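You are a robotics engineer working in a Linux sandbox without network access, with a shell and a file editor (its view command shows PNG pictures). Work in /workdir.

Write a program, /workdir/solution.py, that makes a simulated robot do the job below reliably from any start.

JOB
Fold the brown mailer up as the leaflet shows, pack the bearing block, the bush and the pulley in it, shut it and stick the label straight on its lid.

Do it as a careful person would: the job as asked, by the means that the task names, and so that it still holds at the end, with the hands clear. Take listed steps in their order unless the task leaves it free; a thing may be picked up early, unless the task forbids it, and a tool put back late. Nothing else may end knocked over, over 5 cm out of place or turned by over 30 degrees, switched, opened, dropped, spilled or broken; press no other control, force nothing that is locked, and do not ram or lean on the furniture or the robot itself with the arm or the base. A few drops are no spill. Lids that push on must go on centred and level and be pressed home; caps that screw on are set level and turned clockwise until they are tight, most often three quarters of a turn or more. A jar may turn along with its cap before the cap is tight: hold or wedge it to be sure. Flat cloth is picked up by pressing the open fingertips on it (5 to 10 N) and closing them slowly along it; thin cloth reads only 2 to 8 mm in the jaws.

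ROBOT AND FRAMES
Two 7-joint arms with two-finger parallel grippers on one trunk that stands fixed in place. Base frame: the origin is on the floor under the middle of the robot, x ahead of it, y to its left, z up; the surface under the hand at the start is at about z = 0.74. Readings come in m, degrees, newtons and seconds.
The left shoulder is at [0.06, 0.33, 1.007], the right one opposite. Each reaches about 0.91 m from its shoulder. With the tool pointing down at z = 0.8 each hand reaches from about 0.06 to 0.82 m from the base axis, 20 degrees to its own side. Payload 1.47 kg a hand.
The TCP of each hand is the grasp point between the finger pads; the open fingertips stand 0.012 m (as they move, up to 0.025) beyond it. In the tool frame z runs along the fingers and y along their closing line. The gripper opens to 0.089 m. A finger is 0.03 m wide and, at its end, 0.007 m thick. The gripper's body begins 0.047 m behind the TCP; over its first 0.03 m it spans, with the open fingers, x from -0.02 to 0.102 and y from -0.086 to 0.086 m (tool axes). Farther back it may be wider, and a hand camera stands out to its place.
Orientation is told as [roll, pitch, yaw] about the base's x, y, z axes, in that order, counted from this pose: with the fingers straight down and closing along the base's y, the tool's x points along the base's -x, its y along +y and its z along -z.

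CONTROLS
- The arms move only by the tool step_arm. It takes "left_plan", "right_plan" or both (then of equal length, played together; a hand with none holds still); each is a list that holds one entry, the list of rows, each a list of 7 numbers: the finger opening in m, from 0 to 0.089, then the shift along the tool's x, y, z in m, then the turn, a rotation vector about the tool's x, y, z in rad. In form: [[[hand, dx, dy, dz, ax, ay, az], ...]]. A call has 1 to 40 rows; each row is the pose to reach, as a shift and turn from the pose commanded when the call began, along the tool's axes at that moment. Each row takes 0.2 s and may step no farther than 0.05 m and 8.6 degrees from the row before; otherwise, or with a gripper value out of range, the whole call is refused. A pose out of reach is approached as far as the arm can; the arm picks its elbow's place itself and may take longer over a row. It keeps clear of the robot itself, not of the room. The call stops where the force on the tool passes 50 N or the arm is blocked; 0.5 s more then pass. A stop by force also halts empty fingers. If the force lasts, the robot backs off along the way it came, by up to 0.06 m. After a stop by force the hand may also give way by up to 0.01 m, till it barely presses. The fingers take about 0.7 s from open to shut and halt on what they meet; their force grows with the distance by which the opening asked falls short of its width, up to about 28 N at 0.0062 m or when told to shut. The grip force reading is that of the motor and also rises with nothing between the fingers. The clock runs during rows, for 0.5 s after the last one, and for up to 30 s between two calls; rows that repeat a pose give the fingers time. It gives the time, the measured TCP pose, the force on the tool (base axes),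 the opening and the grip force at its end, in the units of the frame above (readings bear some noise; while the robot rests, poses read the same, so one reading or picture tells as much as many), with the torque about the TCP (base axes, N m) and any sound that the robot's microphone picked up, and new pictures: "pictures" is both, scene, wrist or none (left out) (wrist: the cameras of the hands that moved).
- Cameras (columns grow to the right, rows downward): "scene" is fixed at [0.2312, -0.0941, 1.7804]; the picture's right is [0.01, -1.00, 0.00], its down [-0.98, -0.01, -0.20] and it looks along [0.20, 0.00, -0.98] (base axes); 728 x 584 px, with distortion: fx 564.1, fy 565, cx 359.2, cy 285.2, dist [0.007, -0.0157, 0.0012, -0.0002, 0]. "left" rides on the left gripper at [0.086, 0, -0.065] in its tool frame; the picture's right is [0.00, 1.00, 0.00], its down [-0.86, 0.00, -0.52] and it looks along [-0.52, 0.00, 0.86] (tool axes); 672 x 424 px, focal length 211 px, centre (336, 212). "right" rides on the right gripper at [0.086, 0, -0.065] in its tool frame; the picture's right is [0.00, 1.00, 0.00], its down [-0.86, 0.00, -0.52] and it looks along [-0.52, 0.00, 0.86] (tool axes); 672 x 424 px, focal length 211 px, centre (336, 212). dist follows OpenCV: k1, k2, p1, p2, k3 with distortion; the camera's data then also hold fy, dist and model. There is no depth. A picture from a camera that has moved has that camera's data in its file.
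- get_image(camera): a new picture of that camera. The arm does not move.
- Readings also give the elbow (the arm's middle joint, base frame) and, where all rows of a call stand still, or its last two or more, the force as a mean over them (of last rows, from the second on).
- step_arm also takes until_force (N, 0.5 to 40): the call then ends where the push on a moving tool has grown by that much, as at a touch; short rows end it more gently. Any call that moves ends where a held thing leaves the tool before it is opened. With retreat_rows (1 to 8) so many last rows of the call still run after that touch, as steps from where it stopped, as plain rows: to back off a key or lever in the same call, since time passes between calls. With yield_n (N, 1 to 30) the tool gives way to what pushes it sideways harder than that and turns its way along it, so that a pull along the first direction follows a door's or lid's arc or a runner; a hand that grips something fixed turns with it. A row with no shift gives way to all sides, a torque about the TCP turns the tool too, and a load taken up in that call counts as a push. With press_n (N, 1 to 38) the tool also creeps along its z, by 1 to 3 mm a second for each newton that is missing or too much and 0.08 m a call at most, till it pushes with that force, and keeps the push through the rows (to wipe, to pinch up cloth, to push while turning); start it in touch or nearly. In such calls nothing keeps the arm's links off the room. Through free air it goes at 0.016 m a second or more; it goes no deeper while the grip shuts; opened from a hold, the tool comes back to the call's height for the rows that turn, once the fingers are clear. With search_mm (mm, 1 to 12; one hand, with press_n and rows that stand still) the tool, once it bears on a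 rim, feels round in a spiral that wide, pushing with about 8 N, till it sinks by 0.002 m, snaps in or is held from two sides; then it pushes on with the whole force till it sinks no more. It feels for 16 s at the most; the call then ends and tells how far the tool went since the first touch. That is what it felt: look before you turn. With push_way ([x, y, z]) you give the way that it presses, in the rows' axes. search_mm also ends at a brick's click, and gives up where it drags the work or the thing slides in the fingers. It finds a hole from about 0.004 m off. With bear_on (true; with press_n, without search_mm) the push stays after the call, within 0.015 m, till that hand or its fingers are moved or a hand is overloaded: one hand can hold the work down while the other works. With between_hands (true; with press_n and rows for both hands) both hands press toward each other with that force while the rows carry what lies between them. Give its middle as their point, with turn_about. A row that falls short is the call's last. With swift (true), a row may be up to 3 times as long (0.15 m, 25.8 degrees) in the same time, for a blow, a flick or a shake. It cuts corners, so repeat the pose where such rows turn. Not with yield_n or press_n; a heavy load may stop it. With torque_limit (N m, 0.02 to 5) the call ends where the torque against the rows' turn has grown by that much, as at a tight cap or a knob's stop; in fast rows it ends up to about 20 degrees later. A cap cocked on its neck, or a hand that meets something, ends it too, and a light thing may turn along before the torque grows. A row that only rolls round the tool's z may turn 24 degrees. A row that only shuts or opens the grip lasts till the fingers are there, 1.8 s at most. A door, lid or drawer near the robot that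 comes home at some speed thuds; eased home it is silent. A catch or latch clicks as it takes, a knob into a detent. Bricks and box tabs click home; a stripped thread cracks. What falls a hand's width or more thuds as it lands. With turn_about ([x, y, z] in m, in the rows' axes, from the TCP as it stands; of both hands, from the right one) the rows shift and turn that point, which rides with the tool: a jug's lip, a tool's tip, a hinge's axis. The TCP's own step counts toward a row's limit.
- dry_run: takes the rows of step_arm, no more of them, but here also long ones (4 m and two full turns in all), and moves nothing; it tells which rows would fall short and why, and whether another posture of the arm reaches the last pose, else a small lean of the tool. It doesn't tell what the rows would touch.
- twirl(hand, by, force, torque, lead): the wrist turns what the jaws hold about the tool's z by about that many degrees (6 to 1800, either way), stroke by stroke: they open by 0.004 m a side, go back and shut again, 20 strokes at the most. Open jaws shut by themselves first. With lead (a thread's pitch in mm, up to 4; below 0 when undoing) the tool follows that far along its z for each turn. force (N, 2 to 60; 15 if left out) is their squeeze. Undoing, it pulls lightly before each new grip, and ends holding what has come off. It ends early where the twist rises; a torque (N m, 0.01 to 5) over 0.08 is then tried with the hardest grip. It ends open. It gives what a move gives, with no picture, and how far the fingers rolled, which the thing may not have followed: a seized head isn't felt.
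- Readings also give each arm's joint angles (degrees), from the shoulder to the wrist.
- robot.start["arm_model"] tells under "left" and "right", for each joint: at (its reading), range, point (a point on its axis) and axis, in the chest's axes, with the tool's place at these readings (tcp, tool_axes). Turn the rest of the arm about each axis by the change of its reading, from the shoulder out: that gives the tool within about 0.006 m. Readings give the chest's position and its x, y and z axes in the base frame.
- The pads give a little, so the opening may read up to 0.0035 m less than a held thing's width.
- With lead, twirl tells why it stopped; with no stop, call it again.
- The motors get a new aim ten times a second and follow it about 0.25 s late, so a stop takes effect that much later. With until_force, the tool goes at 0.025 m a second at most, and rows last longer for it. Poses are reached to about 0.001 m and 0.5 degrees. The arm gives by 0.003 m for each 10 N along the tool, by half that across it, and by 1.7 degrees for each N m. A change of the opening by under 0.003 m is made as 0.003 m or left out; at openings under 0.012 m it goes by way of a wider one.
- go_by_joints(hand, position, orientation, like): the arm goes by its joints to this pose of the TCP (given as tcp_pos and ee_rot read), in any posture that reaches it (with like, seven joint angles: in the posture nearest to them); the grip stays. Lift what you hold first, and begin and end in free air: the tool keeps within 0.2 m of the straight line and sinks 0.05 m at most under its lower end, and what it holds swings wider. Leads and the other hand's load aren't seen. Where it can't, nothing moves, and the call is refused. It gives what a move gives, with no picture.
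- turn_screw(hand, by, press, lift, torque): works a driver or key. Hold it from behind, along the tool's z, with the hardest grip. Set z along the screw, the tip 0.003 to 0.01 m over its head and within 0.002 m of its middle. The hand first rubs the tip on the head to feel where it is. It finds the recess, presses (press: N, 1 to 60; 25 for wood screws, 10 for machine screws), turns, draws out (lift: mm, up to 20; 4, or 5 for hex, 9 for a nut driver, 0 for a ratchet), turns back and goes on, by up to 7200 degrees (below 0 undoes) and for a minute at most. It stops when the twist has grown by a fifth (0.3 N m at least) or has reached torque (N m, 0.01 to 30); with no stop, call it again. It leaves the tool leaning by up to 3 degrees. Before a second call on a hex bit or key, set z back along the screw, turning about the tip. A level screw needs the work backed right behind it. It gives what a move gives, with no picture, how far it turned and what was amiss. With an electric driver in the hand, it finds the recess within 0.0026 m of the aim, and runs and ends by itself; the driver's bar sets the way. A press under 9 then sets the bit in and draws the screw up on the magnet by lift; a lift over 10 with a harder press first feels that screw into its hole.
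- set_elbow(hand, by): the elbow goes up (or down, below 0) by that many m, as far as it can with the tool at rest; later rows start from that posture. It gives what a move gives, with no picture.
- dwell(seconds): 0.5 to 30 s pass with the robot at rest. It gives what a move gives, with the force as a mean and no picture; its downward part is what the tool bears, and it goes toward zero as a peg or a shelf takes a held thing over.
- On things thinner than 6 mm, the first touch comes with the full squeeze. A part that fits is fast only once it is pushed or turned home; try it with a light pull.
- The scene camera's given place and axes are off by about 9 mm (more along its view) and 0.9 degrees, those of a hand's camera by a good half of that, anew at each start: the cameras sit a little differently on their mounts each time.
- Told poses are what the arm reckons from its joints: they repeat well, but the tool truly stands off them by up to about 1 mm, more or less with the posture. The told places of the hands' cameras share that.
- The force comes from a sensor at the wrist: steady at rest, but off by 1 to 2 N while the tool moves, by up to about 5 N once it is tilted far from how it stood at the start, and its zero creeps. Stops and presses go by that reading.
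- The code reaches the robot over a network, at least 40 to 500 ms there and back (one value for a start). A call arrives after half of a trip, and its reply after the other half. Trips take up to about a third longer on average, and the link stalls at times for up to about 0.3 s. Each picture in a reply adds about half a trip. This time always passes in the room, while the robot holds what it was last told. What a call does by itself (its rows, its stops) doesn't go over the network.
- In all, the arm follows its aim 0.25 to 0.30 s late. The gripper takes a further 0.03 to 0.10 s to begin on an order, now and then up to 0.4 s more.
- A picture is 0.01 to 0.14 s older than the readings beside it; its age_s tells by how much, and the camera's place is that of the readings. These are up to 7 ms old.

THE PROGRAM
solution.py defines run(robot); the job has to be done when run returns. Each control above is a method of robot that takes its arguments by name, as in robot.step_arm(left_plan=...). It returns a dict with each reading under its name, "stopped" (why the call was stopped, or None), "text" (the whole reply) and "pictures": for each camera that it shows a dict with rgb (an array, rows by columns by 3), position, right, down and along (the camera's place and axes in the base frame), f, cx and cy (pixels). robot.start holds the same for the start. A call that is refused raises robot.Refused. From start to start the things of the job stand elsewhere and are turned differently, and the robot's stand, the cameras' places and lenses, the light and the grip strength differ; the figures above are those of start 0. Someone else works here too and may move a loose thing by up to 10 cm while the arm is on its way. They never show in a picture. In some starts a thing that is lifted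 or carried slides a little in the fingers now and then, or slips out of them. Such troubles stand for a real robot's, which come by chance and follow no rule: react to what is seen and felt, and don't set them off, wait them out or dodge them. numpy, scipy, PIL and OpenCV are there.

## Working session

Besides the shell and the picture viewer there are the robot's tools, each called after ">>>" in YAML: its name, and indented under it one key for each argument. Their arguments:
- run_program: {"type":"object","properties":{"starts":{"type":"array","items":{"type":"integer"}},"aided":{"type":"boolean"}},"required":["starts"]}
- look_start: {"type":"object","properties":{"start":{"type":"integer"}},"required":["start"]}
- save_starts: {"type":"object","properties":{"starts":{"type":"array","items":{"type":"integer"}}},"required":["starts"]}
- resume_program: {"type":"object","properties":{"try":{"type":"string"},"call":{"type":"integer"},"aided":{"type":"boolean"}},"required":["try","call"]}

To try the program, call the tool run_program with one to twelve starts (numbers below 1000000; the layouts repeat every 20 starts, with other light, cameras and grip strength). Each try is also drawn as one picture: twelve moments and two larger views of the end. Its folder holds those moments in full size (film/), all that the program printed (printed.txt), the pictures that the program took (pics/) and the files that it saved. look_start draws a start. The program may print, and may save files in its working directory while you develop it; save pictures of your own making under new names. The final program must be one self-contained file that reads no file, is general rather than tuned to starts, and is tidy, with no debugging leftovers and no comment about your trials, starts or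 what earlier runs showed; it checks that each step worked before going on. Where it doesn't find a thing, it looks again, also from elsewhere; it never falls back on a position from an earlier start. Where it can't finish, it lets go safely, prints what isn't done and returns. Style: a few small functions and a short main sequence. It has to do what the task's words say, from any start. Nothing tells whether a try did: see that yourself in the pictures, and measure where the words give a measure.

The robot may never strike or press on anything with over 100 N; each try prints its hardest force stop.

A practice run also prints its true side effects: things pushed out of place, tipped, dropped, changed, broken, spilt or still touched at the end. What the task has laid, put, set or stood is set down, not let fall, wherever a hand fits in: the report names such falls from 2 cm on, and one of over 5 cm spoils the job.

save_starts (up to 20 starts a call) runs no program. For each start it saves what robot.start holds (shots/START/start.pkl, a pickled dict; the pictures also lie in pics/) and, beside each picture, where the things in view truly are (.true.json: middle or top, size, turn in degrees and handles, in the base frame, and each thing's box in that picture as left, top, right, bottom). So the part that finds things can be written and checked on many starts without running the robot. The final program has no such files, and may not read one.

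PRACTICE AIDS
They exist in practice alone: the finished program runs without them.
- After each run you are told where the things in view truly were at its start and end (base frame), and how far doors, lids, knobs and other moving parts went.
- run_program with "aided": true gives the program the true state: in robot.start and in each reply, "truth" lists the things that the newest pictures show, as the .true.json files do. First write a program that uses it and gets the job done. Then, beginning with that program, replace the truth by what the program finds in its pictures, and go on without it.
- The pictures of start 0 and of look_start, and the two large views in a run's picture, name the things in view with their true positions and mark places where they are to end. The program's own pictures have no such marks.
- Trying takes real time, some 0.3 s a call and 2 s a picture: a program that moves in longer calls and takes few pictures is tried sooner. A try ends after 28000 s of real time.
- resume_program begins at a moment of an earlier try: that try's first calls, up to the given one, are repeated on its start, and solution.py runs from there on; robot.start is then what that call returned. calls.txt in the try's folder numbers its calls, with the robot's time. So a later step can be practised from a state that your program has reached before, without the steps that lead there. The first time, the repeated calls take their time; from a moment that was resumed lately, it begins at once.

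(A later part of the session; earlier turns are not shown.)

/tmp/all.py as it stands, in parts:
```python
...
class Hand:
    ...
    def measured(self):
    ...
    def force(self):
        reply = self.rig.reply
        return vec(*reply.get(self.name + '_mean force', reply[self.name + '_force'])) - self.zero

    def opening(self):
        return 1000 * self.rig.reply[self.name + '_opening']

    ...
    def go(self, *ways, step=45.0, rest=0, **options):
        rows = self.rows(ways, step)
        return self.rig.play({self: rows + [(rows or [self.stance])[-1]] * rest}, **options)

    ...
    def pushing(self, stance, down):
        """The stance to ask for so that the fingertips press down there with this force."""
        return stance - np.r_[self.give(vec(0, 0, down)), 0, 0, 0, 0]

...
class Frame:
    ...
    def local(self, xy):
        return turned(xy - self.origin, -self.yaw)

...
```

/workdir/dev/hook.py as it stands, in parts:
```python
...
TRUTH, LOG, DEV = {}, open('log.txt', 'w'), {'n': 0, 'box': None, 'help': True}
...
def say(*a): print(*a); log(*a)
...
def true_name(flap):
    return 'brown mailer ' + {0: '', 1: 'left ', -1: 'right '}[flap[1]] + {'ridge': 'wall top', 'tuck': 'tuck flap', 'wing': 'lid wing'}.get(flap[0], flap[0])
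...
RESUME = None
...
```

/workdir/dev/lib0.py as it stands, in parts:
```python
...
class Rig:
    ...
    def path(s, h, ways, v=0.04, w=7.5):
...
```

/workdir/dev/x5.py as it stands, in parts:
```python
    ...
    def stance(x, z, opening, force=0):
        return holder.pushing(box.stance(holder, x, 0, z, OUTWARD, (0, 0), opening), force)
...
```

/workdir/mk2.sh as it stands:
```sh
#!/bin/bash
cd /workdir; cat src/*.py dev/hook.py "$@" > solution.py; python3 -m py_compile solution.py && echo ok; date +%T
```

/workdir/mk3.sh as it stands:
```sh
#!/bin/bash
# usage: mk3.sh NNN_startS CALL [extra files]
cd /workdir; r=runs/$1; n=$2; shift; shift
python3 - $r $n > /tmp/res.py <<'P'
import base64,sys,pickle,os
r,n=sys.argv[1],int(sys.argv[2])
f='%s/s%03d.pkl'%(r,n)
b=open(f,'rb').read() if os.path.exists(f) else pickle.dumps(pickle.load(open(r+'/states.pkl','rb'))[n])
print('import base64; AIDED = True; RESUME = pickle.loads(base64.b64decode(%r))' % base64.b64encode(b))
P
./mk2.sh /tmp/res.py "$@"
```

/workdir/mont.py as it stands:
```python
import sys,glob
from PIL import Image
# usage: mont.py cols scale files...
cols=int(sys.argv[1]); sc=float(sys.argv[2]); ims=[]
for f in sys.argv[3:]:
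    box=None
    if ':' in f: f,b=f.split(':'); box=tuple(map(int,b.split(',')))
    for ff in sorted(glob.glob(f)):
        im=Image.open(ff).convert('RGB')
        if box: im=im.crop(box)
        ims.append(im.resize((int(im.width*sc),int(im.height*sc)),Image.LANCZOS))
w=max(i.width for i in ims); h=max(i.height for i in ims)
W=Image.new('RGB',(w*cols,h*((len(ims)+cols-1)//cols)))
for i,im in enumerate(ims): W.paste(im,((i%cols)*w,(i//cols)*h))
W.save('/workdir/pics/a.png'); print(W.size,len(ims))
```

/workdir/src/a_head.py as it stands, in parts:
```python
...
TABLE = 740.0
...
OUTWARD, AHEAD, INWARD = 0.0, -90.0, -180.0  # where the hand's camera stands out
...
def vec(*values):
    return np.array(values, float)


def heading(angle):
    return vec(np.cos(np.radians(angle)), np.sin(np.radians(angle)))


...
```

```bash
cd /workdir && python3 - <<'E'
import pickle,glob,numpy as np
for f in sorted(glob.glob('runs/079_start1/[sv][12]*.pkl')):
    d=pickle.load(open(f,'rb')) if f.split('/')[-1][0]=='s' else None
    if d is None:
        import re
        try: d=pickle.load(open(f,'rb'))
        except Exception as e: continue
    T=d['truth']
    if d['n']<185: continue
    for s in ('right','left'):
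        try: a,r,i=[T['brown mailer %s %s'%(s,n)]['now'] for n in ('outer wall','wall top','inner wall')]
        except KeyError: continue
        if a<60: continue
        h=lambda t:np.array([np.cos(np.radians(t)),np.sin(np.radians(t))])
        print(d['n'],s,a,r,i,np.round(np.array([98.3,1.5])+63.1*h(a)+6.9*h(a+r)+64*h(a+r+i),2),[T['brown mailer %s %s'%(s,n)]['n'] for n in ('outer wall','wall top','inner wall')])
E
```

```text
192 right 89.6 86.6 92.7 [90.63  1.07] [192, 192, 192]
224 right 89.6 86.3 93.0 [90.63  1.1 ] [224, 224, 224]
224 left 89.6 89.6 89.7 [90.61  0.71] [224, 224, 224]
243 right 89.6 86.3 93.0 [90.63  1.1 ] [243, 243, 243]
243 left 89.6 89.6 89.7 [90.61  0.71] [240, 243, 240]
262 right 89.6 86.3 93.0 [90.63  1.1 ] [262, 262, 262]
262 left 89.6 89.6 89.7 [90.61  0.71] [259, 262, 259]
281 right 89.6 86.3 93.0 [90.63  1.1 ] [281, 281, 281]
281 left 89.6 89.6 89.7 [90.61  0.71] [278, 281, 278]
291 right 89.6 86.3 93.1 [90.74  1.1 ] [291, 291, 291]
291 left 89.6 89.6 89.8 [90.72  0.7 ] [291, 291, 291]
192 right 89.6 86.6 92.7 [90.63  1.07] [192, 192, 192]
195 right 89.9 87.1 93.3 [91.85  0.96] [195, 195, 195]
224 right 89.6 86.3 93.0 [90.63  1.1 ] [224, 224, 224]
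224 left 89.6 89.6 89.7 [90.61  0.71] [224, 224, 224]
227 right 89.6 86.3 93.0 [90.63  1.1 ] [225, 225, 225]
227 left 89.6 89.6 89.7 [90.61  0.71] [227, 227, 227]
233 right 89.6 86.3 93.0 [90.63  1.1 ] [233, 233, 233]
233 left 89.6 89.6 89.7 [90.61  0.71] [231, 231, 231]
240 right 89.6 86.3 93.0 [90.63  1.1 ] [240, 240, 240]
240 left 89.6 89.6 89.7 [90.61  0.71] [240, 240, 240]
243 right 89.6 86.3 93.0 [90.63  1.1 ] [243, 243, 243]
243 left 89.6 89.6 89.7 [90.61  0.71] [240, 243, 240]
246 right 89.6 86.3 93.0 [90.63  1.1 ] [244, 244, 244]
246 left 89.6 89.6 89.7 [90.61  0.71] [246, 246, 246]
252 right 89.6 86.3 93.0 [90.63  1.1 ] [244, 252, 252]
252 left 89.6 89.6 89.7 [90.61  0.71] [250, 252, 252]
259 right 89.6 86.3 93.0 [90.63  1.1 ] [259, 259, 259]
259 left 89.6 89.6 89.7 [90.61  0.71] [259, 259, 259]
262 right 89.6 86.3 93.0 [90.63  1.1 ] [262, 262, 262]
262 left 89.6 89.6 89.7 [90.61  0.71] [259, 262, 259]
265 right 89.6 86.3 93.0 [90.63  1.1 ] [263, 263, 263]
265 left 89.6 89.6 89.7 [90.61  0.71] [265, 265, 265]
271 right 89.6 86.3 93.0 [90.63  1.1 ] [263, 263, 263]
271 left 89.6 89.6 89.7 [90.61  0.71] [271, 271, 271]
278 right 89.6 86.3 93.0 [90.63  1.1 ] [278, 278, 278]
278 left 89.6 89.6 89.7 [90.61  0.71] [278, 278, 278]
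281 right 89.6 86.3 93.0 [90.63  1.1 ] [281, 281, 281]
281 left 89.6 89.6 89.7 [90.61  0.71] [278, 281, 278]
284 right 89.5 86.3 93.0 [90.63  1.12] [284, 284, 284]
284 left 89.6 89.6 89.7 [90.61  0.71] [278, 281, 278]
291 right 89.6 86.3 93.1 [90.74  1.1 ] [291, 291, 291]
291 left 89.6 89.6 89.8 [90.72  0.7 ] [291, 291, 291]
294 right 89.5 86.3 93.1 [90.74  1.11] [294, 294, 294]
294 left 89.6 89.6 89.8 [90.72  0.7 ] [291, 291, 291]
```

```bash
cd /workdir && cat > dev/x6.py <<'E'
def tab(side):
    a, r, i = [TRUTH[true_name((n, side))]['now'] for n in ('outer wall', 'ridge', 'inner wall')]
    return '%.1f %.1f %.1f tab %.2f %.2f' % (a, r, i, *(vec(98.3, 1.5) + 63.1 * heading(a) + 6.9 * heading(a + r) + 64 * heading(a + r + i)))
def experiment(rig, box, parts, label, edge):
    hand = rig.left
    def st(inner, outer, z, force=0, y=18, lean=32):
        return hand.pushing(box.stance(hand, (inner + outer) / 2, y, z, AHEAD, (0, -lean), outer - inner), force)
    def work(*ways, step=6):
        hand.go(*[st(*way) for way in ways], step=step, rest=2)
        m = hand.measured(); rig.robot.get_image(camera='scene')
        say(DEV['n'], '%s tip %s %.1f F %s op %.1f' % (ways[-1], box.local(m[:2]), m[2] - TABLE, hand.force(), hand.opening()), tab(-1), rig.clicks)
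    rig.clicks = 0
    work((78, 101, 13, 15), (68, 105, 10, 22), (66, 105, 9, 25))
    work((66, 105, 11, 8))
    for inner in (74, 80, 84, 88, 92):
        work((inner, 103 if inner < 85 else 101 if inner < 90 else 98.5, 11, 8), step=2)
    for f in (14, 20, 28):
        work((92, 98.5, 11, f))
    if not rig.clicks:
        for f in (12, 16, 20):
            work((92, 98.5, 11, f))
            work((84, 101, 11, f), step=1)
            work((92, 98.5, 11, f), step=1)
            if rig.clicks: break
E
./mk3.sh 087_start0 181 dev/x6.py
```

```text
ok
13:36:21
```

>>> resume_program:
  try: "087_start0"
  call: 181
  aided: true

```text
start 0: the program ran to its end; ended at 352 s after 39 calls; force stops 0; side effects: ship box left front ear is still touched; ship box right side is still touched; ship box right roll is still touched; ship box right inner is still touched; ship box left back ear is still touched; picture: runs/089_start0/film.png
truly, at the start (base frame, m): brown mailer middle [0.572, -0.072, 0.741], turned 42.0 degrees; bearing block middle [0.329, 0.185, 0.748], turned -83.0 degrees; brown mailer inside top [0.57, -0.069, 0.743], turned 42.0 degrees; bush middle [0.418, 0.24, 0.748], turned 10.0 degrees; pulley middle [0.518, 0.296, 0.748], turned -79.0 degrees; label middle [0.547, -0.437, 0.815], turned -103.0 degrees; brown mailer left front ear middle [0.539, -0.214, 0.741], turned to -0.0 degrees (shut 90.0, open 0.0); brown mailer left outer wall middle [0.475, -0.159, 0.741], turned to -0.0 degrees (shut 90.0, open 0.0); brown mailer left wall top middle [0.449, -0.182, 0.741], turned to 0.0 degrees (shut 90.0, open 0.0); brown mailer front wall middle [0.629, -0.136, 0.741], turned to 0.0 degrees (shut 90.0, open 0.0);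 brown mailer left inner wall middle [0.424, -0.205, 0.741], turned to 0.0 degrees (shut 90.0, open 0.0); label feeder middle [0.596, -0.449, 0.777], turned -103.0 degrees; brown mailer left back ear middle [0.428, -0.088, 0.741], turned to 0.0 degrees (shut 90.0, open 0.0); brown mailer back wall middle [0.515, -0.008, 0.741], turned to -0.0 degrees (shut 90.0, open 0.0); brown mailer right front ear middle [0.717, -0.056, 0.741], turned to -0.0 degrees (shut 90.0, open 0.0); brown mailer tuck flap middle [0.406, 0.114, 0.741], turned to -0.0 degrees (shut 90.0, open 0.0)
truly, at the end (base frame, m): brown mailer middle [0.467, -0.012, 0.741], turned 86.0 degrees; bearing block middle [0.332, 0.34, 0.748], turned 0.0 degrees; brown mailer inside top [0.463, -0.012, 0.743], turned 86.0 degrees; bush middle [0.428, 0.38, 0.748], turned 12.0 degrees; label middle [0.547, -0.437, 0.815], turned -103.0 degrees; brown mailer right inner wall middle [0.474, 0.079, 0.776], turned to 109.4 degrees (shut 90.0, open 0.0); brown mailer right outer wall middle [0.475, 0.086, 0.773], turned to 89.9 degrees (shut 90.0, open 0.0); brown mailer right wall top middle [0.474, 0.083, 0.806], turned to 69.4 degrees (shut 90.0, open 0.0); brown mailer right front ear middle [0.505, 0.08, 0.772], turned to 89.5 degrees (shut 90.0, open 0.0); brown mailer left front ear middle [0.491, -0.114, 0.772], turned to 78.1 degrees (shut 90.0, open 0.0); brown mailer left back ear middle [0.425, -0.11, 0.774], turned to 75.6 degrees (shut 90.0, open 0.0); brown mailer left outer wall middle [0.458, -0.142, 0.742], turned to 0.0 degrees (shut 90.0, open 0.0); brown mailer left lid wing middle [0.392, -0.117, 0.856], turned to -1.4 degrees (shut 90.0, open 0.0); brown mailer left wall top middle [0.455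, -0.176, 0.742], turned to -0.4 degrees (shut 90.0, open 0.0); brown mailer right lid wing middle [0.409, 0.103, 0.856], turned to -1.1 degrees (shut 90.0, open 0.0); brown mailer front wall middle [0.522, -0.016, 0.773], turned to 88.1 degrees (shut 90.0, open 0.0)
truly, parts that move: brown mailer left front ear turns from 90 (shut) to 0 (open) degrees: -0 at the start, -0 to 78.1 on the way, 78.1 at the end; brown mailer left outer wall turns from 90 (shut) to 0 (open) degrees: -0 at the start, -0 to 0.1 on the way, 0 at the end; brown mailer left wall top turns from 90 (shut) to 0 (open) degrees: 0 at the start, -0.4 to 0 on the way, -0.4 at the end; brown mailer front wall turns from 90 (shut) to 0 (open) degrees: 0 at the start, 0 to 91.4 on the way, 88.1 at the end; brown mailer left inner wall turns from 90 (shut) to 0 (open) degrees: 0 at the start, 0 to 0 on the way, 0 at the end; brown mailer left back ear turns from 90 (shut) to 0 (open) degrees: 0 at the start, 0 to 75.6 on the way, 75.6 at the end; brown mailer back wall turns from 90 (shut) to 0 (open) degrees: -0 at the start, -0 to -0 on the way, -0 at the end; brown mailer right front ear turns from 90 (shut) to 0 (open) degrees: -0 at the start, -0 to 90.1 on the way, 89.5 at the end
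183 (66, 105, 9, 25) tip [86.7 13.7] 17.9 F [-0.4  2.3 32.2] op 39.6 89.6 72.5 85.9 tab 68.20 7.38 0
185 (66, 105, 11, 8) tip [86.7 15.5] 20.9 F [ 0.3  3.2 14.1] op 39.6 89.4 72.3 84.4 tab 66.48 8.25 0
187 (74, 103, 11, 8) tip [87.9 16.1] 20.5 F [ 1.4 -0.5 12.8] op 29.5 89.0 72.6 86.8 tab 69.29 7.26 0
189 (80, 103, 11, 8) tip [90.8 15.9] 19.9 F [ 0.2  0.5 11.6] op 24.0 88.8 71.7 93.2 tab 75.15 5.46 0
192 (84, 103, 11, 8) tip [93.  16.5] 19.4 F [-1.9 -0.1 14.3] op 19.2 89.8 76.2 93.4 tab 80.05 3.36 0
194 (88, 101, 11, 8) tip [94.6 16.4] 19.6 F [-2.1  1.1 14.8] op 16.8 89.3 73.0 99.6 tab 83.48 3.33 0
196 (92, 98.5, 11, 8) tip [96.9 16.2] 19.7 F [-4.   4.4 16.2] op 11.5 89.8 69.6 108.3 tab 89.49 3.08 0
198 (92, 98.5, 11, 14) tip [97. 16.] 19.5 F [-2.6  3.  22.5] op 11.3 89.8 69.4 108.9 tab 89.95 3.09 0
200 (92, 98.5, 11, 20) tip [97.1 15.7] 19.2 F [-2.3  3.6 29.3] op 10.8 89.9 69.4 109.3 tab 90.39 3.06 0
202 (92, 98.5, 11, 28) tip [97.1 15.3] 18.7 F [-2.3  2.6 36.3] op 10.8 89.9 69.4 109.3 tab 90.39 3.06 0
204 (92, 98.5, 11, 12) tip [97.1 15.1] 18.8 F [-3.2  3.7 19.4] op 10.8 89.9 69.4 109.4 tab 90.50 3.06 0
206 (84, 101, 11, 12) tip [95.  15.7] 18.9 F [-3.4  4.9 19.4] op 18.0 90.4 68.9 109.8 tab 90.40 3.05 0
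208 (92, 98.5, 11, 12) tip [97.1 15.5] 19.5 F [-2.1  3.3 20.8] op 10.8 89.9 69.3 109.4 tab 90.40 3.07 0
210 (92, 98.5, 11, 16) tip [97.  15.5] 19.5 F [-1.5  2.2 24.1] op 10.8 89.9 69.3 109.5 tab 90.51 3.07 0
212 (84, 101, 11, 16) tip [95.1 15.3] 18.8 F [-2.9  3.9 22.9] op 16.8 90.4 69.0 109.8 tab 90.51 3.03 0
214 (92, 98.5, 11, 16) tip [97.  15.1] 18.7 F [-3.1  3.  22.4] op 10.8 89.9 69.4 109.4 tab 90.50 3.06 0
216 (92, 98.5, 11, 20) tip [97.1 15.2] 18.7 F [-1.2  2.  26.9] op 10.3 89.9 69.4 109.5 tab 90.62 3.05 0
218 (84, 101, 11, 20) tip [95.  15.1] 18.3 F [-1.6  4.6 26.3] op 17.3 90.4 69.1 109.8 tab 90.61 3.02 0
220 (92, 98.5, 11, 20) tip [97.  14.8] 18.7 F [-0.9  1.7 27.1] op 10.3 89.9 69.4 109.4 tab 90.50 3.06 0
steps  end@220
label [-418.4 -109.5] yaw -9 [0.815, 0.816]
```

```bash
cd /workdir && python3 - <<'E'
s=open('dev/x6.py').read()
s=s[:s.index("    work((66, 105, 11, 8))")]
s+="""    work((66, 105, 11, 8))
    work((80, 103, 11, 8), (95, 95, 11, 8), step=3)
    for f in (14, 20, 12, 8, 5, 2, 0, 10, 20):
        work((95, 95, 11, f), step=2)
        if rig.clicks: break
    work((95, 95, 11, 20))
"""
open('dev/x6.py','w').write(s)
E
./mk3.sh 087_start0 181 dev/x6.py
```

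```text
ok
13:39:25
```

>>> resume_program:
  try: "087_start0"
  call: 181
  aided: true

```text
start 0: the program ran to its end; ended at 336 s after 26 calls; force stops 0; side effects: ship box left front ear is still touched; ship box right side is still touched; ship box right roll is still touched; ship box right inner is still touched; ship box left dust is still touched; ship box left back ear is still touched; picture: runs/090_start0/film.png
truly, at the start (base frame, m): brown mailer middle [0.572, -0.072, 0.741], turned 42.0 degrees; bearing block middle [0.329, 0.185, 0.748], turned -83.0 degrees; brown mailer inside top [0.57, -0.069, 0.743], turned 42.0 degrees; bush middle [0.418, 0.24, 0.748], turned 10.0 degrees; pulley middle [0.518, 0.296, 0.748], turned -79.0 degrees; label middle [0.547, -0.437, 0.815], turned -103.0 degrees; brown mailer left front ear middle [0.539, -0.214, 0.741], turned to -0.0 degrees (shut 90.0, open 0.0); brown mailer left outer wall middle [0.475, -0.159, 0.741], turned to -0.0 degrees (shut 90.0, open 0.0); brown mailer left wall top middle [0.449, -0.182, 0.741], turned to 0.0 degrees (shut 90.0, open 0.0); brown mailer front wall middle [0.629, -0.136, 0.741], turned to 0.0 degrees (shut 90.0, open 0.0); brown mailer left inner wall middle [0.424, -0.205, 0.741], turned to 0.0 degrees (shut 90.0, open 0.0); label feeder middle [0.596, -0.449, 0.777], turned -103.0 degrees; brown mailer left back ear middle [0.428, -0.088, 0.741], turned to 0.0 degrees (shut 90.0, open 0.0); brown mailer back wall middle [0.515, -0.008, 0.741], turned to -0.0 degrees (shut 90.0, open 0.0); brown mailer right front ear middle [0.717, -0.056, 0.741], turned to -0.0 degrees (shut 90.0, open 0.0); brown mailer tuck flap middle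 [0.406, 0.114, 0.741], turned to -0.0 degrees (shut 90.0, open 0.0)
truly, at the end (base frame, m): brown mailer middle [0.467, -0.012, 0.741], turned 86.0 degrees; bearing block middle [0.332, 0.34, 0.748], turned 0.0 degrees; brown mailer inside top [0.463, -0.012, 0.743], turned 86.0 degrees; bush middle [0.428, 0.38, 0.748], turned 12.0 degrees; label middle [0.547, -0.437, 0.815], turned -103.0 degrees; brown mailer right inner wall middle [0.474, 0.08, 0.776], turned to 111.6 degrees (shut 90.0, open 0.0); brown mailer right outer wall middle [0.474, 0.086, 0.773], turned to 90.0 degrees (shut 90.0, open 0.0); brown mailer right wall top middle [0.474, 0.083, 0.806], turned to 68.4 degrees (shut 90.0, open 0.0); brown mailer right front ear middle [0.504, 0.08, 0.771], turned to 89.6 degrees (shut 90.0, open 0.0); brown mailer left back ear middle [0.427, -0.11, 0.773], turned to 75.2 degrees (shut 90.0, open 0.0); brown mailer left front ear middle [0.489, -0.114, 0.771], turned to 77.8 degrees (shut 90.0, open 0.0); brown mailer left outer wall middle [0.457, -0.142, 0.742], turned to 0.1 degrees (shut 90.0, open 0.0); brown mailer left lid wing middle [0.398, -0.117, 0.857], turned to -2.0 degrees (shut 90.0, open 0.0); brown mailer left wall top middle [0.454, -0.177, 0.742], turned to -0.4 degrees (shut 90.0, open 0.0); brown mailer right lid wing middle [0.415, 0.102, 0.857], turned to -1.1 degrees (shut 90.0, open 0.0); brown mailer front wall middle [0.52, -0.016, 0.773], turned to 91.3 degrees (shut 90.0, open 0.0)
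truly, parts that move: brown mailer left front ear turns from 90 (shut) to 0 (open) degrees: -0 at the start, -0 to 77.8 on the way, 77.8 at the end; brown mailer left outer wall turns from 90 (shut) to 0 (open) degrees: -0 at the start, -0 to 0.1 on the way, 0.1 at the end; brown mailer left wall top turns from 90 (shut) to 0 (open) degrees: 0 at the start, -0.4 to 0 on the way, -0.4 at the end; brown mailer front wall turns from 90 (shut) to 0 (open) degrees: 0 at the start, 0 to 91.4 on the way, 91.3 at the end; brown mailer left inner wall turns from 90 (shut) to 0 (open) degrees: 0 at the start, 0 to 0 on the way, 0 at the end; brown mailer left back ear turns from 90 (shut) to 0 (open) degrees: 0 at the start, 0 to 75.2 on the way, 75.2 at the end; brown mailer back wall turns from 90 (shut) to 0 (open) degrees: -0 at the start, -0 to -0 on the way, -0 at the end; brown mailer right front ear turns from 90 (shut) to 0 (open) degrees: -0 at the start, -0 to 90 on the way, 89.6 at the end
183 (66, 105, 9, 25) tip [86.8 13.6] 18.0 F [ 0.9  1.9 30.9] op 37.7 89.9 70.2 86.4 tab 66.40 8.26 0
185 (66, 105, 11, 8) tip [86.8 15.3] 20.8 F [ 0.6  3.1 13.7] op 37.7 89.8 70.2 84.7 tab 64.69 9.10 0
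187 (95, 95, 11, 8) tip [97.5 15.8] 21.0 F [-1.1  5.  14.8] op 9.6 90.0 68.8 111.2 tab 91.87 3.10 0
189 (95, 95, 11, 14) tip [97.4 15.8] 21.0 F [-0.1  4.4 21.8] op 9.6 90.0 68.7 111.3 tab 91.87 3.11 0
191 (95, 95, 11, 20) tip [97.5 15.8] 20.9 F [-0.2  4.  27.5] op 9.6 90.0 68.7 111.4 tab 91.98 3.11 0
193 (95, 95, 11, 12) tip [97.4 15.8] 20.9 F [-1.2  4.3 20.4] op 9.6 90.0 68.6 111.4 tab 91.88 3.12 0
195 (95, 95, 11, 8) tip [97.4 15.8] 20.9 F [-1.1  4.7 14.7] op 9.6 90.0 68.6 111.4 tab 91.88 3.12 0
197 (95, 95, 11, 5) tip [97.4 15.8] 20.9 F [-1.4  4.1 10.9] op 9.6 90.0 68.6 111.4 tab 91.88 3.12 0
199 (95, 95, 11, 2) tip [97.4 15.8] 21.0 F [-2.2  5.1  7.7] op 9.6 90.0 68.5 111.5 tab 91.88 3.13 0
201 (95, 95, 11, 0) tip [97.4 15.7] 21.0 F [-1.3  4.5  5.3] op 9.6 90.0 68.5 111.5 tab 91.88 3.13 0
203 (95, 95, 11, 10) tip [97.4 15.7] 21.0 F [ 0.5  3.1 15.6] op 9.6 90.0 68.4 111.6 tab 91.88 3.14 0
205 (95, 95, 11, 20) tip [97.4 15.7] 20.9 F [-0.2  3.9 27.4] op 9.6 90.0 68.4 111.6 tab 91.88 3.14 0
207 (95, 95, 11, 20) tip [97.3 15.7] 20.9 F [-0.2  3.9 27.4] op 9.6 90.0 68.4 111.6 tab 91.88 3.14 0
steps  end@207
label [-417.3 -113.6] yaw -8 [0.815, 0.816]
```

```bash
cd /workdir && python3 - <<'E'
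s=open('dev/x6.py').read()
s=s[:s.index("    work((78, 101, 13, 15), (68")]
open('dev/x6h.py','w').write(s)
open('dev/x6.py','w').write(s+"""    for o in (9, 10, 8, 11):
        work((86, 104, 17, 0))
        work((95 - o / 2, 95 + o / 2, 16, 0))
        for z, f in ((13, 3), (12, 8), (11, 14), (10, 24)):
            work((95 - o / 2, 95 + o / 2, z, f), step=2)
        if rig.clicks: break
""")
E
./mk3.sh 090_start0 207 dev/x6.py
```

```text
ok
13:41:59Traceback (most recent call last):
  File "<stdin>", line 4, in <module>
KeyError: 207
```

>>> resume_program:
  try: "090_start0"
  call: 207
  aided: true

```text
start 0: the program ran to its end; ended at 336 s after 0 calls; force stops 0; side effects: ship box left front ear is still touched; ship box right side is still touched; ship box right roll is still touched; ship box right inner is still touched; ship box left dust is still touched; ship box left back ear is still touched; picture: runs/091_start0/film.png
truly, at the start (base frame, m): brown mailer middle [0.572, -0.072, 0.741], turned 42.0 degrees; bearing block middle [0.329, 0.185, 0.748], turned -83.0 degrees; brown mailer inside top [0.57, -0.069, 0.743], turned 42.0 degrees; bush middle [0.418, 0.24, 0.748], turned 10.0 degrees; pulley middle [0.518, 0.296, 0.748], turned -79.0 degrees; label middle [0.547, -0.437, 0.815], turned -103.0 degrees; brown mailer left front ear middle [0.539, -0.214, 0.741], turned to -0.0 degrees (shut 90.0, open 0.0); brown mailer left outer wall middle [0.475, -0.159, 0.741], turned to -0.0 degrees (shut 90.0, open 0.0); brown mailer left wall top middle [0.449, -0.182, 0.741], turned to 0.0 degrees (shut 90.0, open 0.0); brown mailer front wall middle [0.629, -0.136, 0.741], turned to 0.0 degrees (shut 90.0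, open 0.0); brown mailer left inner wall middle [0.424, -0.205, 0.741], turned to 0.0 degrees (shut 90.0, open 0.0); label feeder middle [0.596, -0.449, 0.777], turned -103.0 degrees; brown mailer left back ear middle [0.428, -0.088, 0.741], turned to 0.0 degrees (shut 90.0, open 0.0); brown mailer back wall middle [0.515, -0.008, 0.741], turned to -0.0 degrees (shut 90.0, open 0.0); brown mailer right front ear middle [0.717, -0.056, 0.741], turned to -0.0 degrees (shut 90.0, open 0.0); brown mailer tuck flap middle [0.406, 0.114, 0.741], turned to -0.0 degrees (shut 90.0, open 0.0)
truly, at the end (base frame, m): brown mailer middle [0.467, -0.012, 0.741], turned 86.0 degrees; bearing block middle [0.332, 0.34, 0.748], turned 0.0 degrees; brown mailer inside top [0.463, -0.012, 0.743], turned 86.0 degrees; bush middle [0.428, 0.38, 0.748], turned 12.0 degrees; label middle [0.547, -0.437, 0.815], turned -103.0 degrees; brown mailer right inner wall middle [0.474, 0.08, 0.776], turned to 111.6 degrees (shut 90.0, open 0.0); brown mailer right outer wall middle [0.474, 0.086, 0.773], turned to 90.0 degrees (shut 90.0, open 0.0); brown mailer right wall top middle [0.474, 0.083, 0.806], turned to 68.4 degrees (shut 90.0, open 0.0); brown mailer right front ear middle [0.504, 0.08, 0.771], turned to 89.6 degrees (shut 90.0, open 0.0); brown mailer left back ear middle [0.427, -0.11, 0.773], turned to 75.2 degrees (shut 90.0, open 0.0); brown mailer left front ear middle [0.489, -0.114, 0.771], turned to 77.8 degrees (shut 90.0, open 0.0); brown mailer left outer wall middle [0.457, -0.142, 0.742], turned to 0.1 degrees (shut 90.0, open 0.0); brown mailer left lid wing middle [0.398, -0.117, 0.857], turned to -2.0 degrees (shut 90.0, open 0.0); brown mailer left wall top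 middle [0.454, -0.177, 0.742], turned to -0.4 degrees (shut 90.0, open 0.0); brown mailer right lid wing middle [0.415, 0.102, 0.857], turned to -1.1 degrees (shut 90.0, open 0.0); brown mailer front wall middle [0.52, -0.016, 0.773], turned to 91.3 degrees (shut 90.0, open 0.0)
truly, parts that move: brown mailer left front ear turns from 90 (shut) to 0 (open) degrees: -0 at the start, -0 to 77.8 on the way, 77.8 at the end; brown mailer left outer wall turns from 90 (shut) to 0 (open) degrees: -0 at the start, -0 to 0.1 on the way, 0.1 at the end; brown mailer left wall top turns from 90 (shut) to 0 (open) degrees: 0 at the start, -0.4 to 0 on the way, -0.4 at the end; brown mailer front wall turns from 90 (shut) to 0 (open) degrees: 0 at the start, 0 to 91.3 on the way, 91.3 at the end; brown mailer left inner wall turns from 90 (shut) to 0 (open) degrees: 0 at the start, 0 to 0 on the way, 0 at the end; brown mailer left back ear turns from 90 (shut) to 0 (open) degrees: 0 at the start, 0 to 75.2 on the way, 75.2 at the end; brown mailer back wall turns from 90 (shut) to 0 (open) degrees: -0 at the start, -0 to -0 on the way, -0 at the end; brown mailer right front ear turns from 90 (shut) to 0 (open) degrees: -0 at the start, -0 to 90 on the way, 89.6 at the end
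                 ~~~~~~^^^^^
  File "solution.py", line 612, in survey
    views = [View(hand, rig.reply['pictures'][hand.name]) for hand in rig.hands]
                        ~~~~~~~~~~~~~~~~~~~~~^^^^^^^^^^^
KeyError: 'left'

steps  end@0
label [-417.3 -113.6] yaw -8 [0.815, 0.816]
```

```bash
cd /workdir && cat > mk3.sh <<'E'
#!/bin/bash
# usage: mk3.sh NNN_startS CALL [extra files]
cd /workdir; r=runs/$1; n=$2; shift; shift
python3 - $r $n > /tmp/res.py <<'P'
import base64,sys,pickle,os
r,n=sys.argv[1],int(sys.argv[2])
f='%s/s%03d.pkl'%(r,n)
if os.path.exists(f): b=open(f,'rb').read()
else:
    S=pickle.load(open(r+'/states.pkl','rb')); b=pickle.dumps(dict(S[max(k for k in S if k<=n)],n=n))
print('import base64; AIDED = True; RESUME = pickle.loads(base64.b64decode(%r))' % base64.b64encode(b))
P
./mk2.sh /tmp/res.py "$@"
E
./mk3.sh 090_start0 207 dev/x6.py
```

```text
ok
13:43:29
```

>>> resume_program:
  try: "090_start0"
  call: 207
  aided: true

```text
start 0: the program ran to its end; ended at 349 s after 14 calls; force stops 0; side effects: ship box left front ear is still touched; ship box left back ear is still touched; ship box right side is still touched; ship box right roll is still touched; picture: runs/092_start0/film.png
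truly, at the start (base frame, m): brown mailer middle [0.572, -0.072, 0.741], turned 42.0 degrees; bearing block middle [0.329, 0.185, 0.748], turned -83.0 degrees; brown mailer inside top [0.57, -0.069, 0.743], turned 42.0 degrees; bush middle [0.418, 0.24, 0.748], turned 10.0 degrees; pulley middle [0.518, 0.296, 0.748], turned -79.0 degrees; label middle [0.547, -0.437, 0.815], turned -103.0 degrees; brown mailer left front ear middle [0.539, -0.214, 0.741], turned to -0.0 degrees (shut 90.0, open 0.0); brown mailer left outer wall middle [0.475, -0.159, 0.741], turned to -0.0 degrees (shut 90.0, open 0.0); brown mailer left wall top middle [0.449, -0.182, 0.741], turned to 0.0 degrees (shut 90.0, open 0.0); brown mailer front wall middle [0.629, -0.136, 0.741], turned to 0.0 degrees (shut 90.0, open 0.0); brown mailer left inner wall middle [0.424, -0.205, 0.741], turned to 0.0 degrees (shut 90.0, open 0.0); label feeder middle [0.596, -0.449, 0.777], turned -103.0 degrees; brown mailer left back ear middle [0.428, -0.088, 0.741], turned to 0.0 degrees (shut 90.0, open 0.0); brown mailer back wall middle [0.515, -0.008, 0.741], turned to -0.0 degrees (shut 90.0, open 0.0); brown mailer right front ear middle [0.717, -0.056, 0.741], turned to -0.0 degrees (shut 90.0, open 0.0); brown mailer tuck flap middle [0.406, 0.114, 0.741], turned to -0.0 degrees (shut 90.0, open 0.0)
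truly, at the end (base frame, m): brown mailer middle [0.467, -0.012, 0.741], turned 85.0 degrees; bearing block middle [0.332, 0.34, 0.748], turned 0.0 degrees; brown mailer inside top [0.463, -0.012, 0.743], turned 85.0 degrees; bush middle [0.428, 0.38, 0.748], turned 12.0 degrees; label middle [0.547, -0.437, 0.815], turned -103.0 degrees; brown mailer right inner wall middle [0.474, 0.079, 0.774], turned to 94.2 degrees (shut 90.0, open 0.0); brown mailer right outer wall middle [0.475, 0.086, 0.773], turned to 89.7 degrees (shut 90.0, open 0.0); brown mailer right wall top middle [0.474, 0.083, 0.805], turned to 86.2 degrees (shut 90.0, open 0.0); brown mailer right front ear middle [0.505, 0.08, 0.772], turned to 89.5 degrees (shut 90.0, open 0.0); brown mailer left front ear middle [0.49, -0.114, 0.772], turned to 77.6 degrees (shut 90.0, open 0.0); brown mailer left back ear middle [0.426, -0.111, 0.773], turned to 74.5 degrees (shut 90.0, open 0.0); brown mailer left outer wall middle [0.456, -0.142, 0.742], turned to 0.1 degrees (shut 90.0, open 0.0); brown mailer left lid wing middle [0.396, -0.117, 0.857], turned to -1.4 degrees (shut 90.0, open 0.0); brown mailer left wall top middle [0.454, -0.177, 0.742], turned to -0.4 degrees (shut 90.0, open 0.0); brown mailer right lid wing middle [0.414, 0.102, 0.857], turned to -1.1 degrees (shut 90.0, open 0.0); brown mailer front wall middle [0.521, -0.017, 0.773], turned to 89.5 degrees (shut 90.0, open 0.0)
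truly, parts that move: brown mailer left front ear turns from 90 (shut) to 0 (open) degrees: -0 at the start, -0 to 77.8 on the way, 77.6 at the end; brown mailer left outer wall turns from 90 (shut) to 0 (open) degrees: -0 at the start, -0 to 0.1 on the way, 0.1 at the end; brown mailer left wall top turns from 90 (shut) to 0 (open) degrees: 0 at the start, -0.4 to 0 on the way, -0.4 at the end; brown mailer front wall turns from 90 (shut) to 0 (open) degrees: 0 at the start, 0 to 91.3 on the way, 89.5 at the end; brown mailer left inner wall turns from 90 (shut) to 0 (open) degrees: 0 at the start, 0 to 0 on the way, 0 at the end; brown mailer left back ear turns from 90 (shut) to 0 (open) degrees: 0 at the start, 0 to 75.6 on the way, 74.5 at the end; brown mailer back wall turns from 90 (shut) to 0 (open) degrees: -0 at the start, -0 to 87.2 on the way, 85.8 at the end; brown mailer right front ear turns from 90 (shut) to 0 (open) degrees: -0 at the start, -0 to 90 on the way, 89.5 at the end
209 (86, 104, 17, 0) tip [94.8 17.6] 24.9 F [-1.1 -1.1  0.7] op 18.0 89.7 58.2 113.0 tab 82.66 5.07 0
211 (90.5, 99.5, 16, 0) tip [97.2 17.2] 24.7 F [-2.2  3.5  3.6] op 9.1 90.4 59.6 119.9 tab 91.77 4.05 0
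213 (90.5, 99.5, 13, 3) tip [97.2 17.1] 24.5 F [-3.3  4.7 11.6] op 9.1 90.4 60.5 119.1 tab 91.83 3.95 0
216 (90.5, 99.5, 12, 8) tip [97.  16.2] 20.2 F [-0.7  3.4 12.6] op 10.1 90.0 73.5 106.0 tab 91.13 2.56 0
219 (90.5, 99.5, 11, 14) tip [96.7 16.1] 18.7 F [ 0.7  3.5 17.4] op 9.6 89.9 80.8 99.5 tab 91.82 1.72 2
221 (90.5, 99.5, 10, 24) tip [96.7 15.1] 17.1 F [ 0.   3.5 28.1] op 9.6 89.7 86.2 94.2 tab 91.86 1.09 2
steps  end@221
label [-417.3 -113.6] yaw -8 [0.815, 0.816]
```

```bash
cd /workdir && sed -n 5,30p runs/086_start0/log.txt | cut -c1-190 | grep -v "lever\|lift_flap"; grep "draw_walls" runs/079_start0/log.txt | cut -c1-150 | head; R=runs/086_start0/pics; ls $R | head -8; python3 mont.py 2 1 $R/*[0-9]_right.png >/dev/null; ls $R/*right.png
```

```text
134 t=255 bear<hold r tip [40.4  0.4] 0.9 err [-5.6 -7.7 16.3] F [0.1 0.2] 31.1 op 22.1 q3 36 q7 48 
135 t=255 LOOK confirm<hold [0.87]  at [468.  -15.   84.9] tilt 0 err [ 0.5 -0.2  0.2] fw=67/67 bw=63/62 l=0/3 feR=73/75 feL=74/75 beR=72/74 beL=76/74
145 t=271 roll_side<close_side l tip [219.3  -0.3] 12.0 err [ 0.2 -0.3 -0.2] F [0.  0.5] 0.8 op 36.0 q3 4 q7 -26 
146 t=277 roll_side<close_side l tip [47.7  0.4] 111.3 err [-0.   0.4 -0. ] F [0.4 0.1] 1.7 op 36.5 q3 12 q7 5 
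148 t=284 roll_side<close_side l tip [80.3  0.8] 36.0 err [-0.9  0.8 -1. ] F [-1.6  1.1] 2.0 op 40.3 q3 4 q7 29 
149 t=286 back_off<draw_walls r tip [50.5 -7.1] 115.9 err [-3.  -6.8 15.9] F [-0.4  0.1] 0.8 op 19.7 q3 47 q7 34 
150 t=291 draw_walls<close_side r tip [98.8 -7. ] 86.8 err [-4.2 -7.  14.8] F [-0.1  0.5] 0.7 op 66.5 q3 52 q7 132 
151 t=293 draw_walls<close_side r tip [100.4  -5. ] 65.1 err [-4.  -7.1 14.1] F [-0.   0.5] 0.6 op 66.5 q3 50 q7 135 
152 t=296 draw_walls<close_side r tip [96.  -2.1] 50.5 err [-5.2 -7.  15.5] F [0.6 1.2] 3.5 op 16.1 q3 48 q7 137 
153 t=299 seat_side<close_side l tip [86.5 11.7] 32.9 err [-3.  -6.3  7. ] F [-2.8 -5.1] 13.8 op 30.5 q3 7 q7 19 
   155 (78, 101, 18) tip [86.5 11.7] 32.9 F [ 4.8 -3.3 13.8] fw=88.9 feR=76.5 feL=89.6 beR=73.3 beL=89.7 owL=90.1 rL=28.2 iwL=123.2 box [465.  -13.   87.7] clicks 0
156 t=302 seat_side<close_side l tip [87.  15.5] 19.5 err [-0.  -5.5  7. ] F [2.8 2.2] 19.5 op 41.3 q3 6 q7 20 
   158 (66, 105, 11, 10, 18, 32) tip [87.  15.5] 19.5 F [-2.   3.  19.5] fw=88.6 feR=71.3 feL=89.5 beR=73.2 beL=90.0 owL=90.0 rL=26.7 iwL=119.9 box [464.   -8.   89.4] clicks 0
159 t=303 seat_side<close_side l tip [86.1 17.8] 23.2 err [ 0.6 -0.2 -1.7] F [ 1.3 -0.4] 1.1 op 41.3 q3 7 q7 20 
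160 t=306 seat_side<close_side l tip [86.5 13.6] 16.6 err [ -3.  -11.9  15.8] F [ 2.2 -1. ] 32.4 op 40.8 q3 6 q7 20 
   162 (66, 105, 9, 25, 18, 32) tip [86.5 13.6] 16.6 F [ 1.2  2.1 32.4] fw=88.0 bw=61.2 feR=72.6 feL=89.5 beR=73.2 beL=90.1 owL=89.9 rL=31.1 iwL=117.1 box [462.  -9.  90.] clicks 0
163 t=308 seat_side<close_side l tip [85.5 17.7] 22.9 err [ 0.  -0.3 -2.1] F [ 0.9 -0.6] 0.6 op 40.8 q3 7 q7 20 
150 t=288 back_off<draw_walls r tip [55.4 -2. ] 100.6 err [0.3 0.1 0.6] F [0.2 0.7] 0.3 op 19.2 q3 47 q7 36 
151 t=292 draw_walls<close_side r tip [102.5   0.2] 72.0 err [-0.5  0.2  0. ] F [0.3 0.5] 0.3 op 66.0 q3 49 q7 134 
152 t=294 draw_walls<close_side r tip [104.    1.2] 54.1 err [-0.5 -0.9  3. ] F [0.5 0.3] 7.2 op 67.2 q3 47 q7 136 
153 t=322 draw_walls<close_side r tip [100.    0.7] 43.6 err [-1.2 -4.1  8.5] F [3.9 0.3] 17.2 op 15.6 q3 46 q7 138 
185 t=399 back_off<draw_walls r tip [56.5 -0.3] 99.2 err [ 1.1  0.4 -0.8] F [ 0.3 -0. ] 0.5 op 19.7 q3 52 q7 48 
186 t=403 draw_walls<close_side r tip [103.    0.2] 71.5 err [ 0.   0.2 -0.5] F [ 0.5 -0.2] 0.4 op 65.5 q3 49 q7 143 
187 t=405 draw_walls<close_side r tip [104.7   2. ] 51.3 err [ 0.  -0.1  0.5] F [0.3 0.9] 4.2 op 66.7 q3 46 q7 145 
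188 t=409 draw_walls<close_side r tip [100.7   4.3] 37.3 err [-1.1 -0.5  2.8] F [1.1 1. ] 8.9 op 16.8 q3 45 q7 147 
206 t=452 back_off<draw_walls r tip [50.1 -7. ] 116.7 err [-4.2 -6.3 16.7] F [-0.2  0.5] 0.3 op 18.7 q3 62 q7 54 
207 t=457 draw_walls<close_side r tip [98.1 -5.6] 87.1 err [-4.9 -5.6 15.1] F [ 0.4 -0.2] 0.7 op 66.5 q3 59 q7 148 
162_right.json
162_right.png
167_left.json
167_left.png
189_scene.json
189_scene.png
190_right.json
190_right.png
runs/086_start0/pics/162_right.png
runs/086_start0/pics/190_right.png
runs/086_start0/pics/193_right.png
runs/086_start0/pics/197_right.png
runs/086_start0/pics/201_right.png
runs/086_start0/pics/205_right.png
runs/086_start0/pics/209_right.png
runs/086_start0/pics/213_right.png
```

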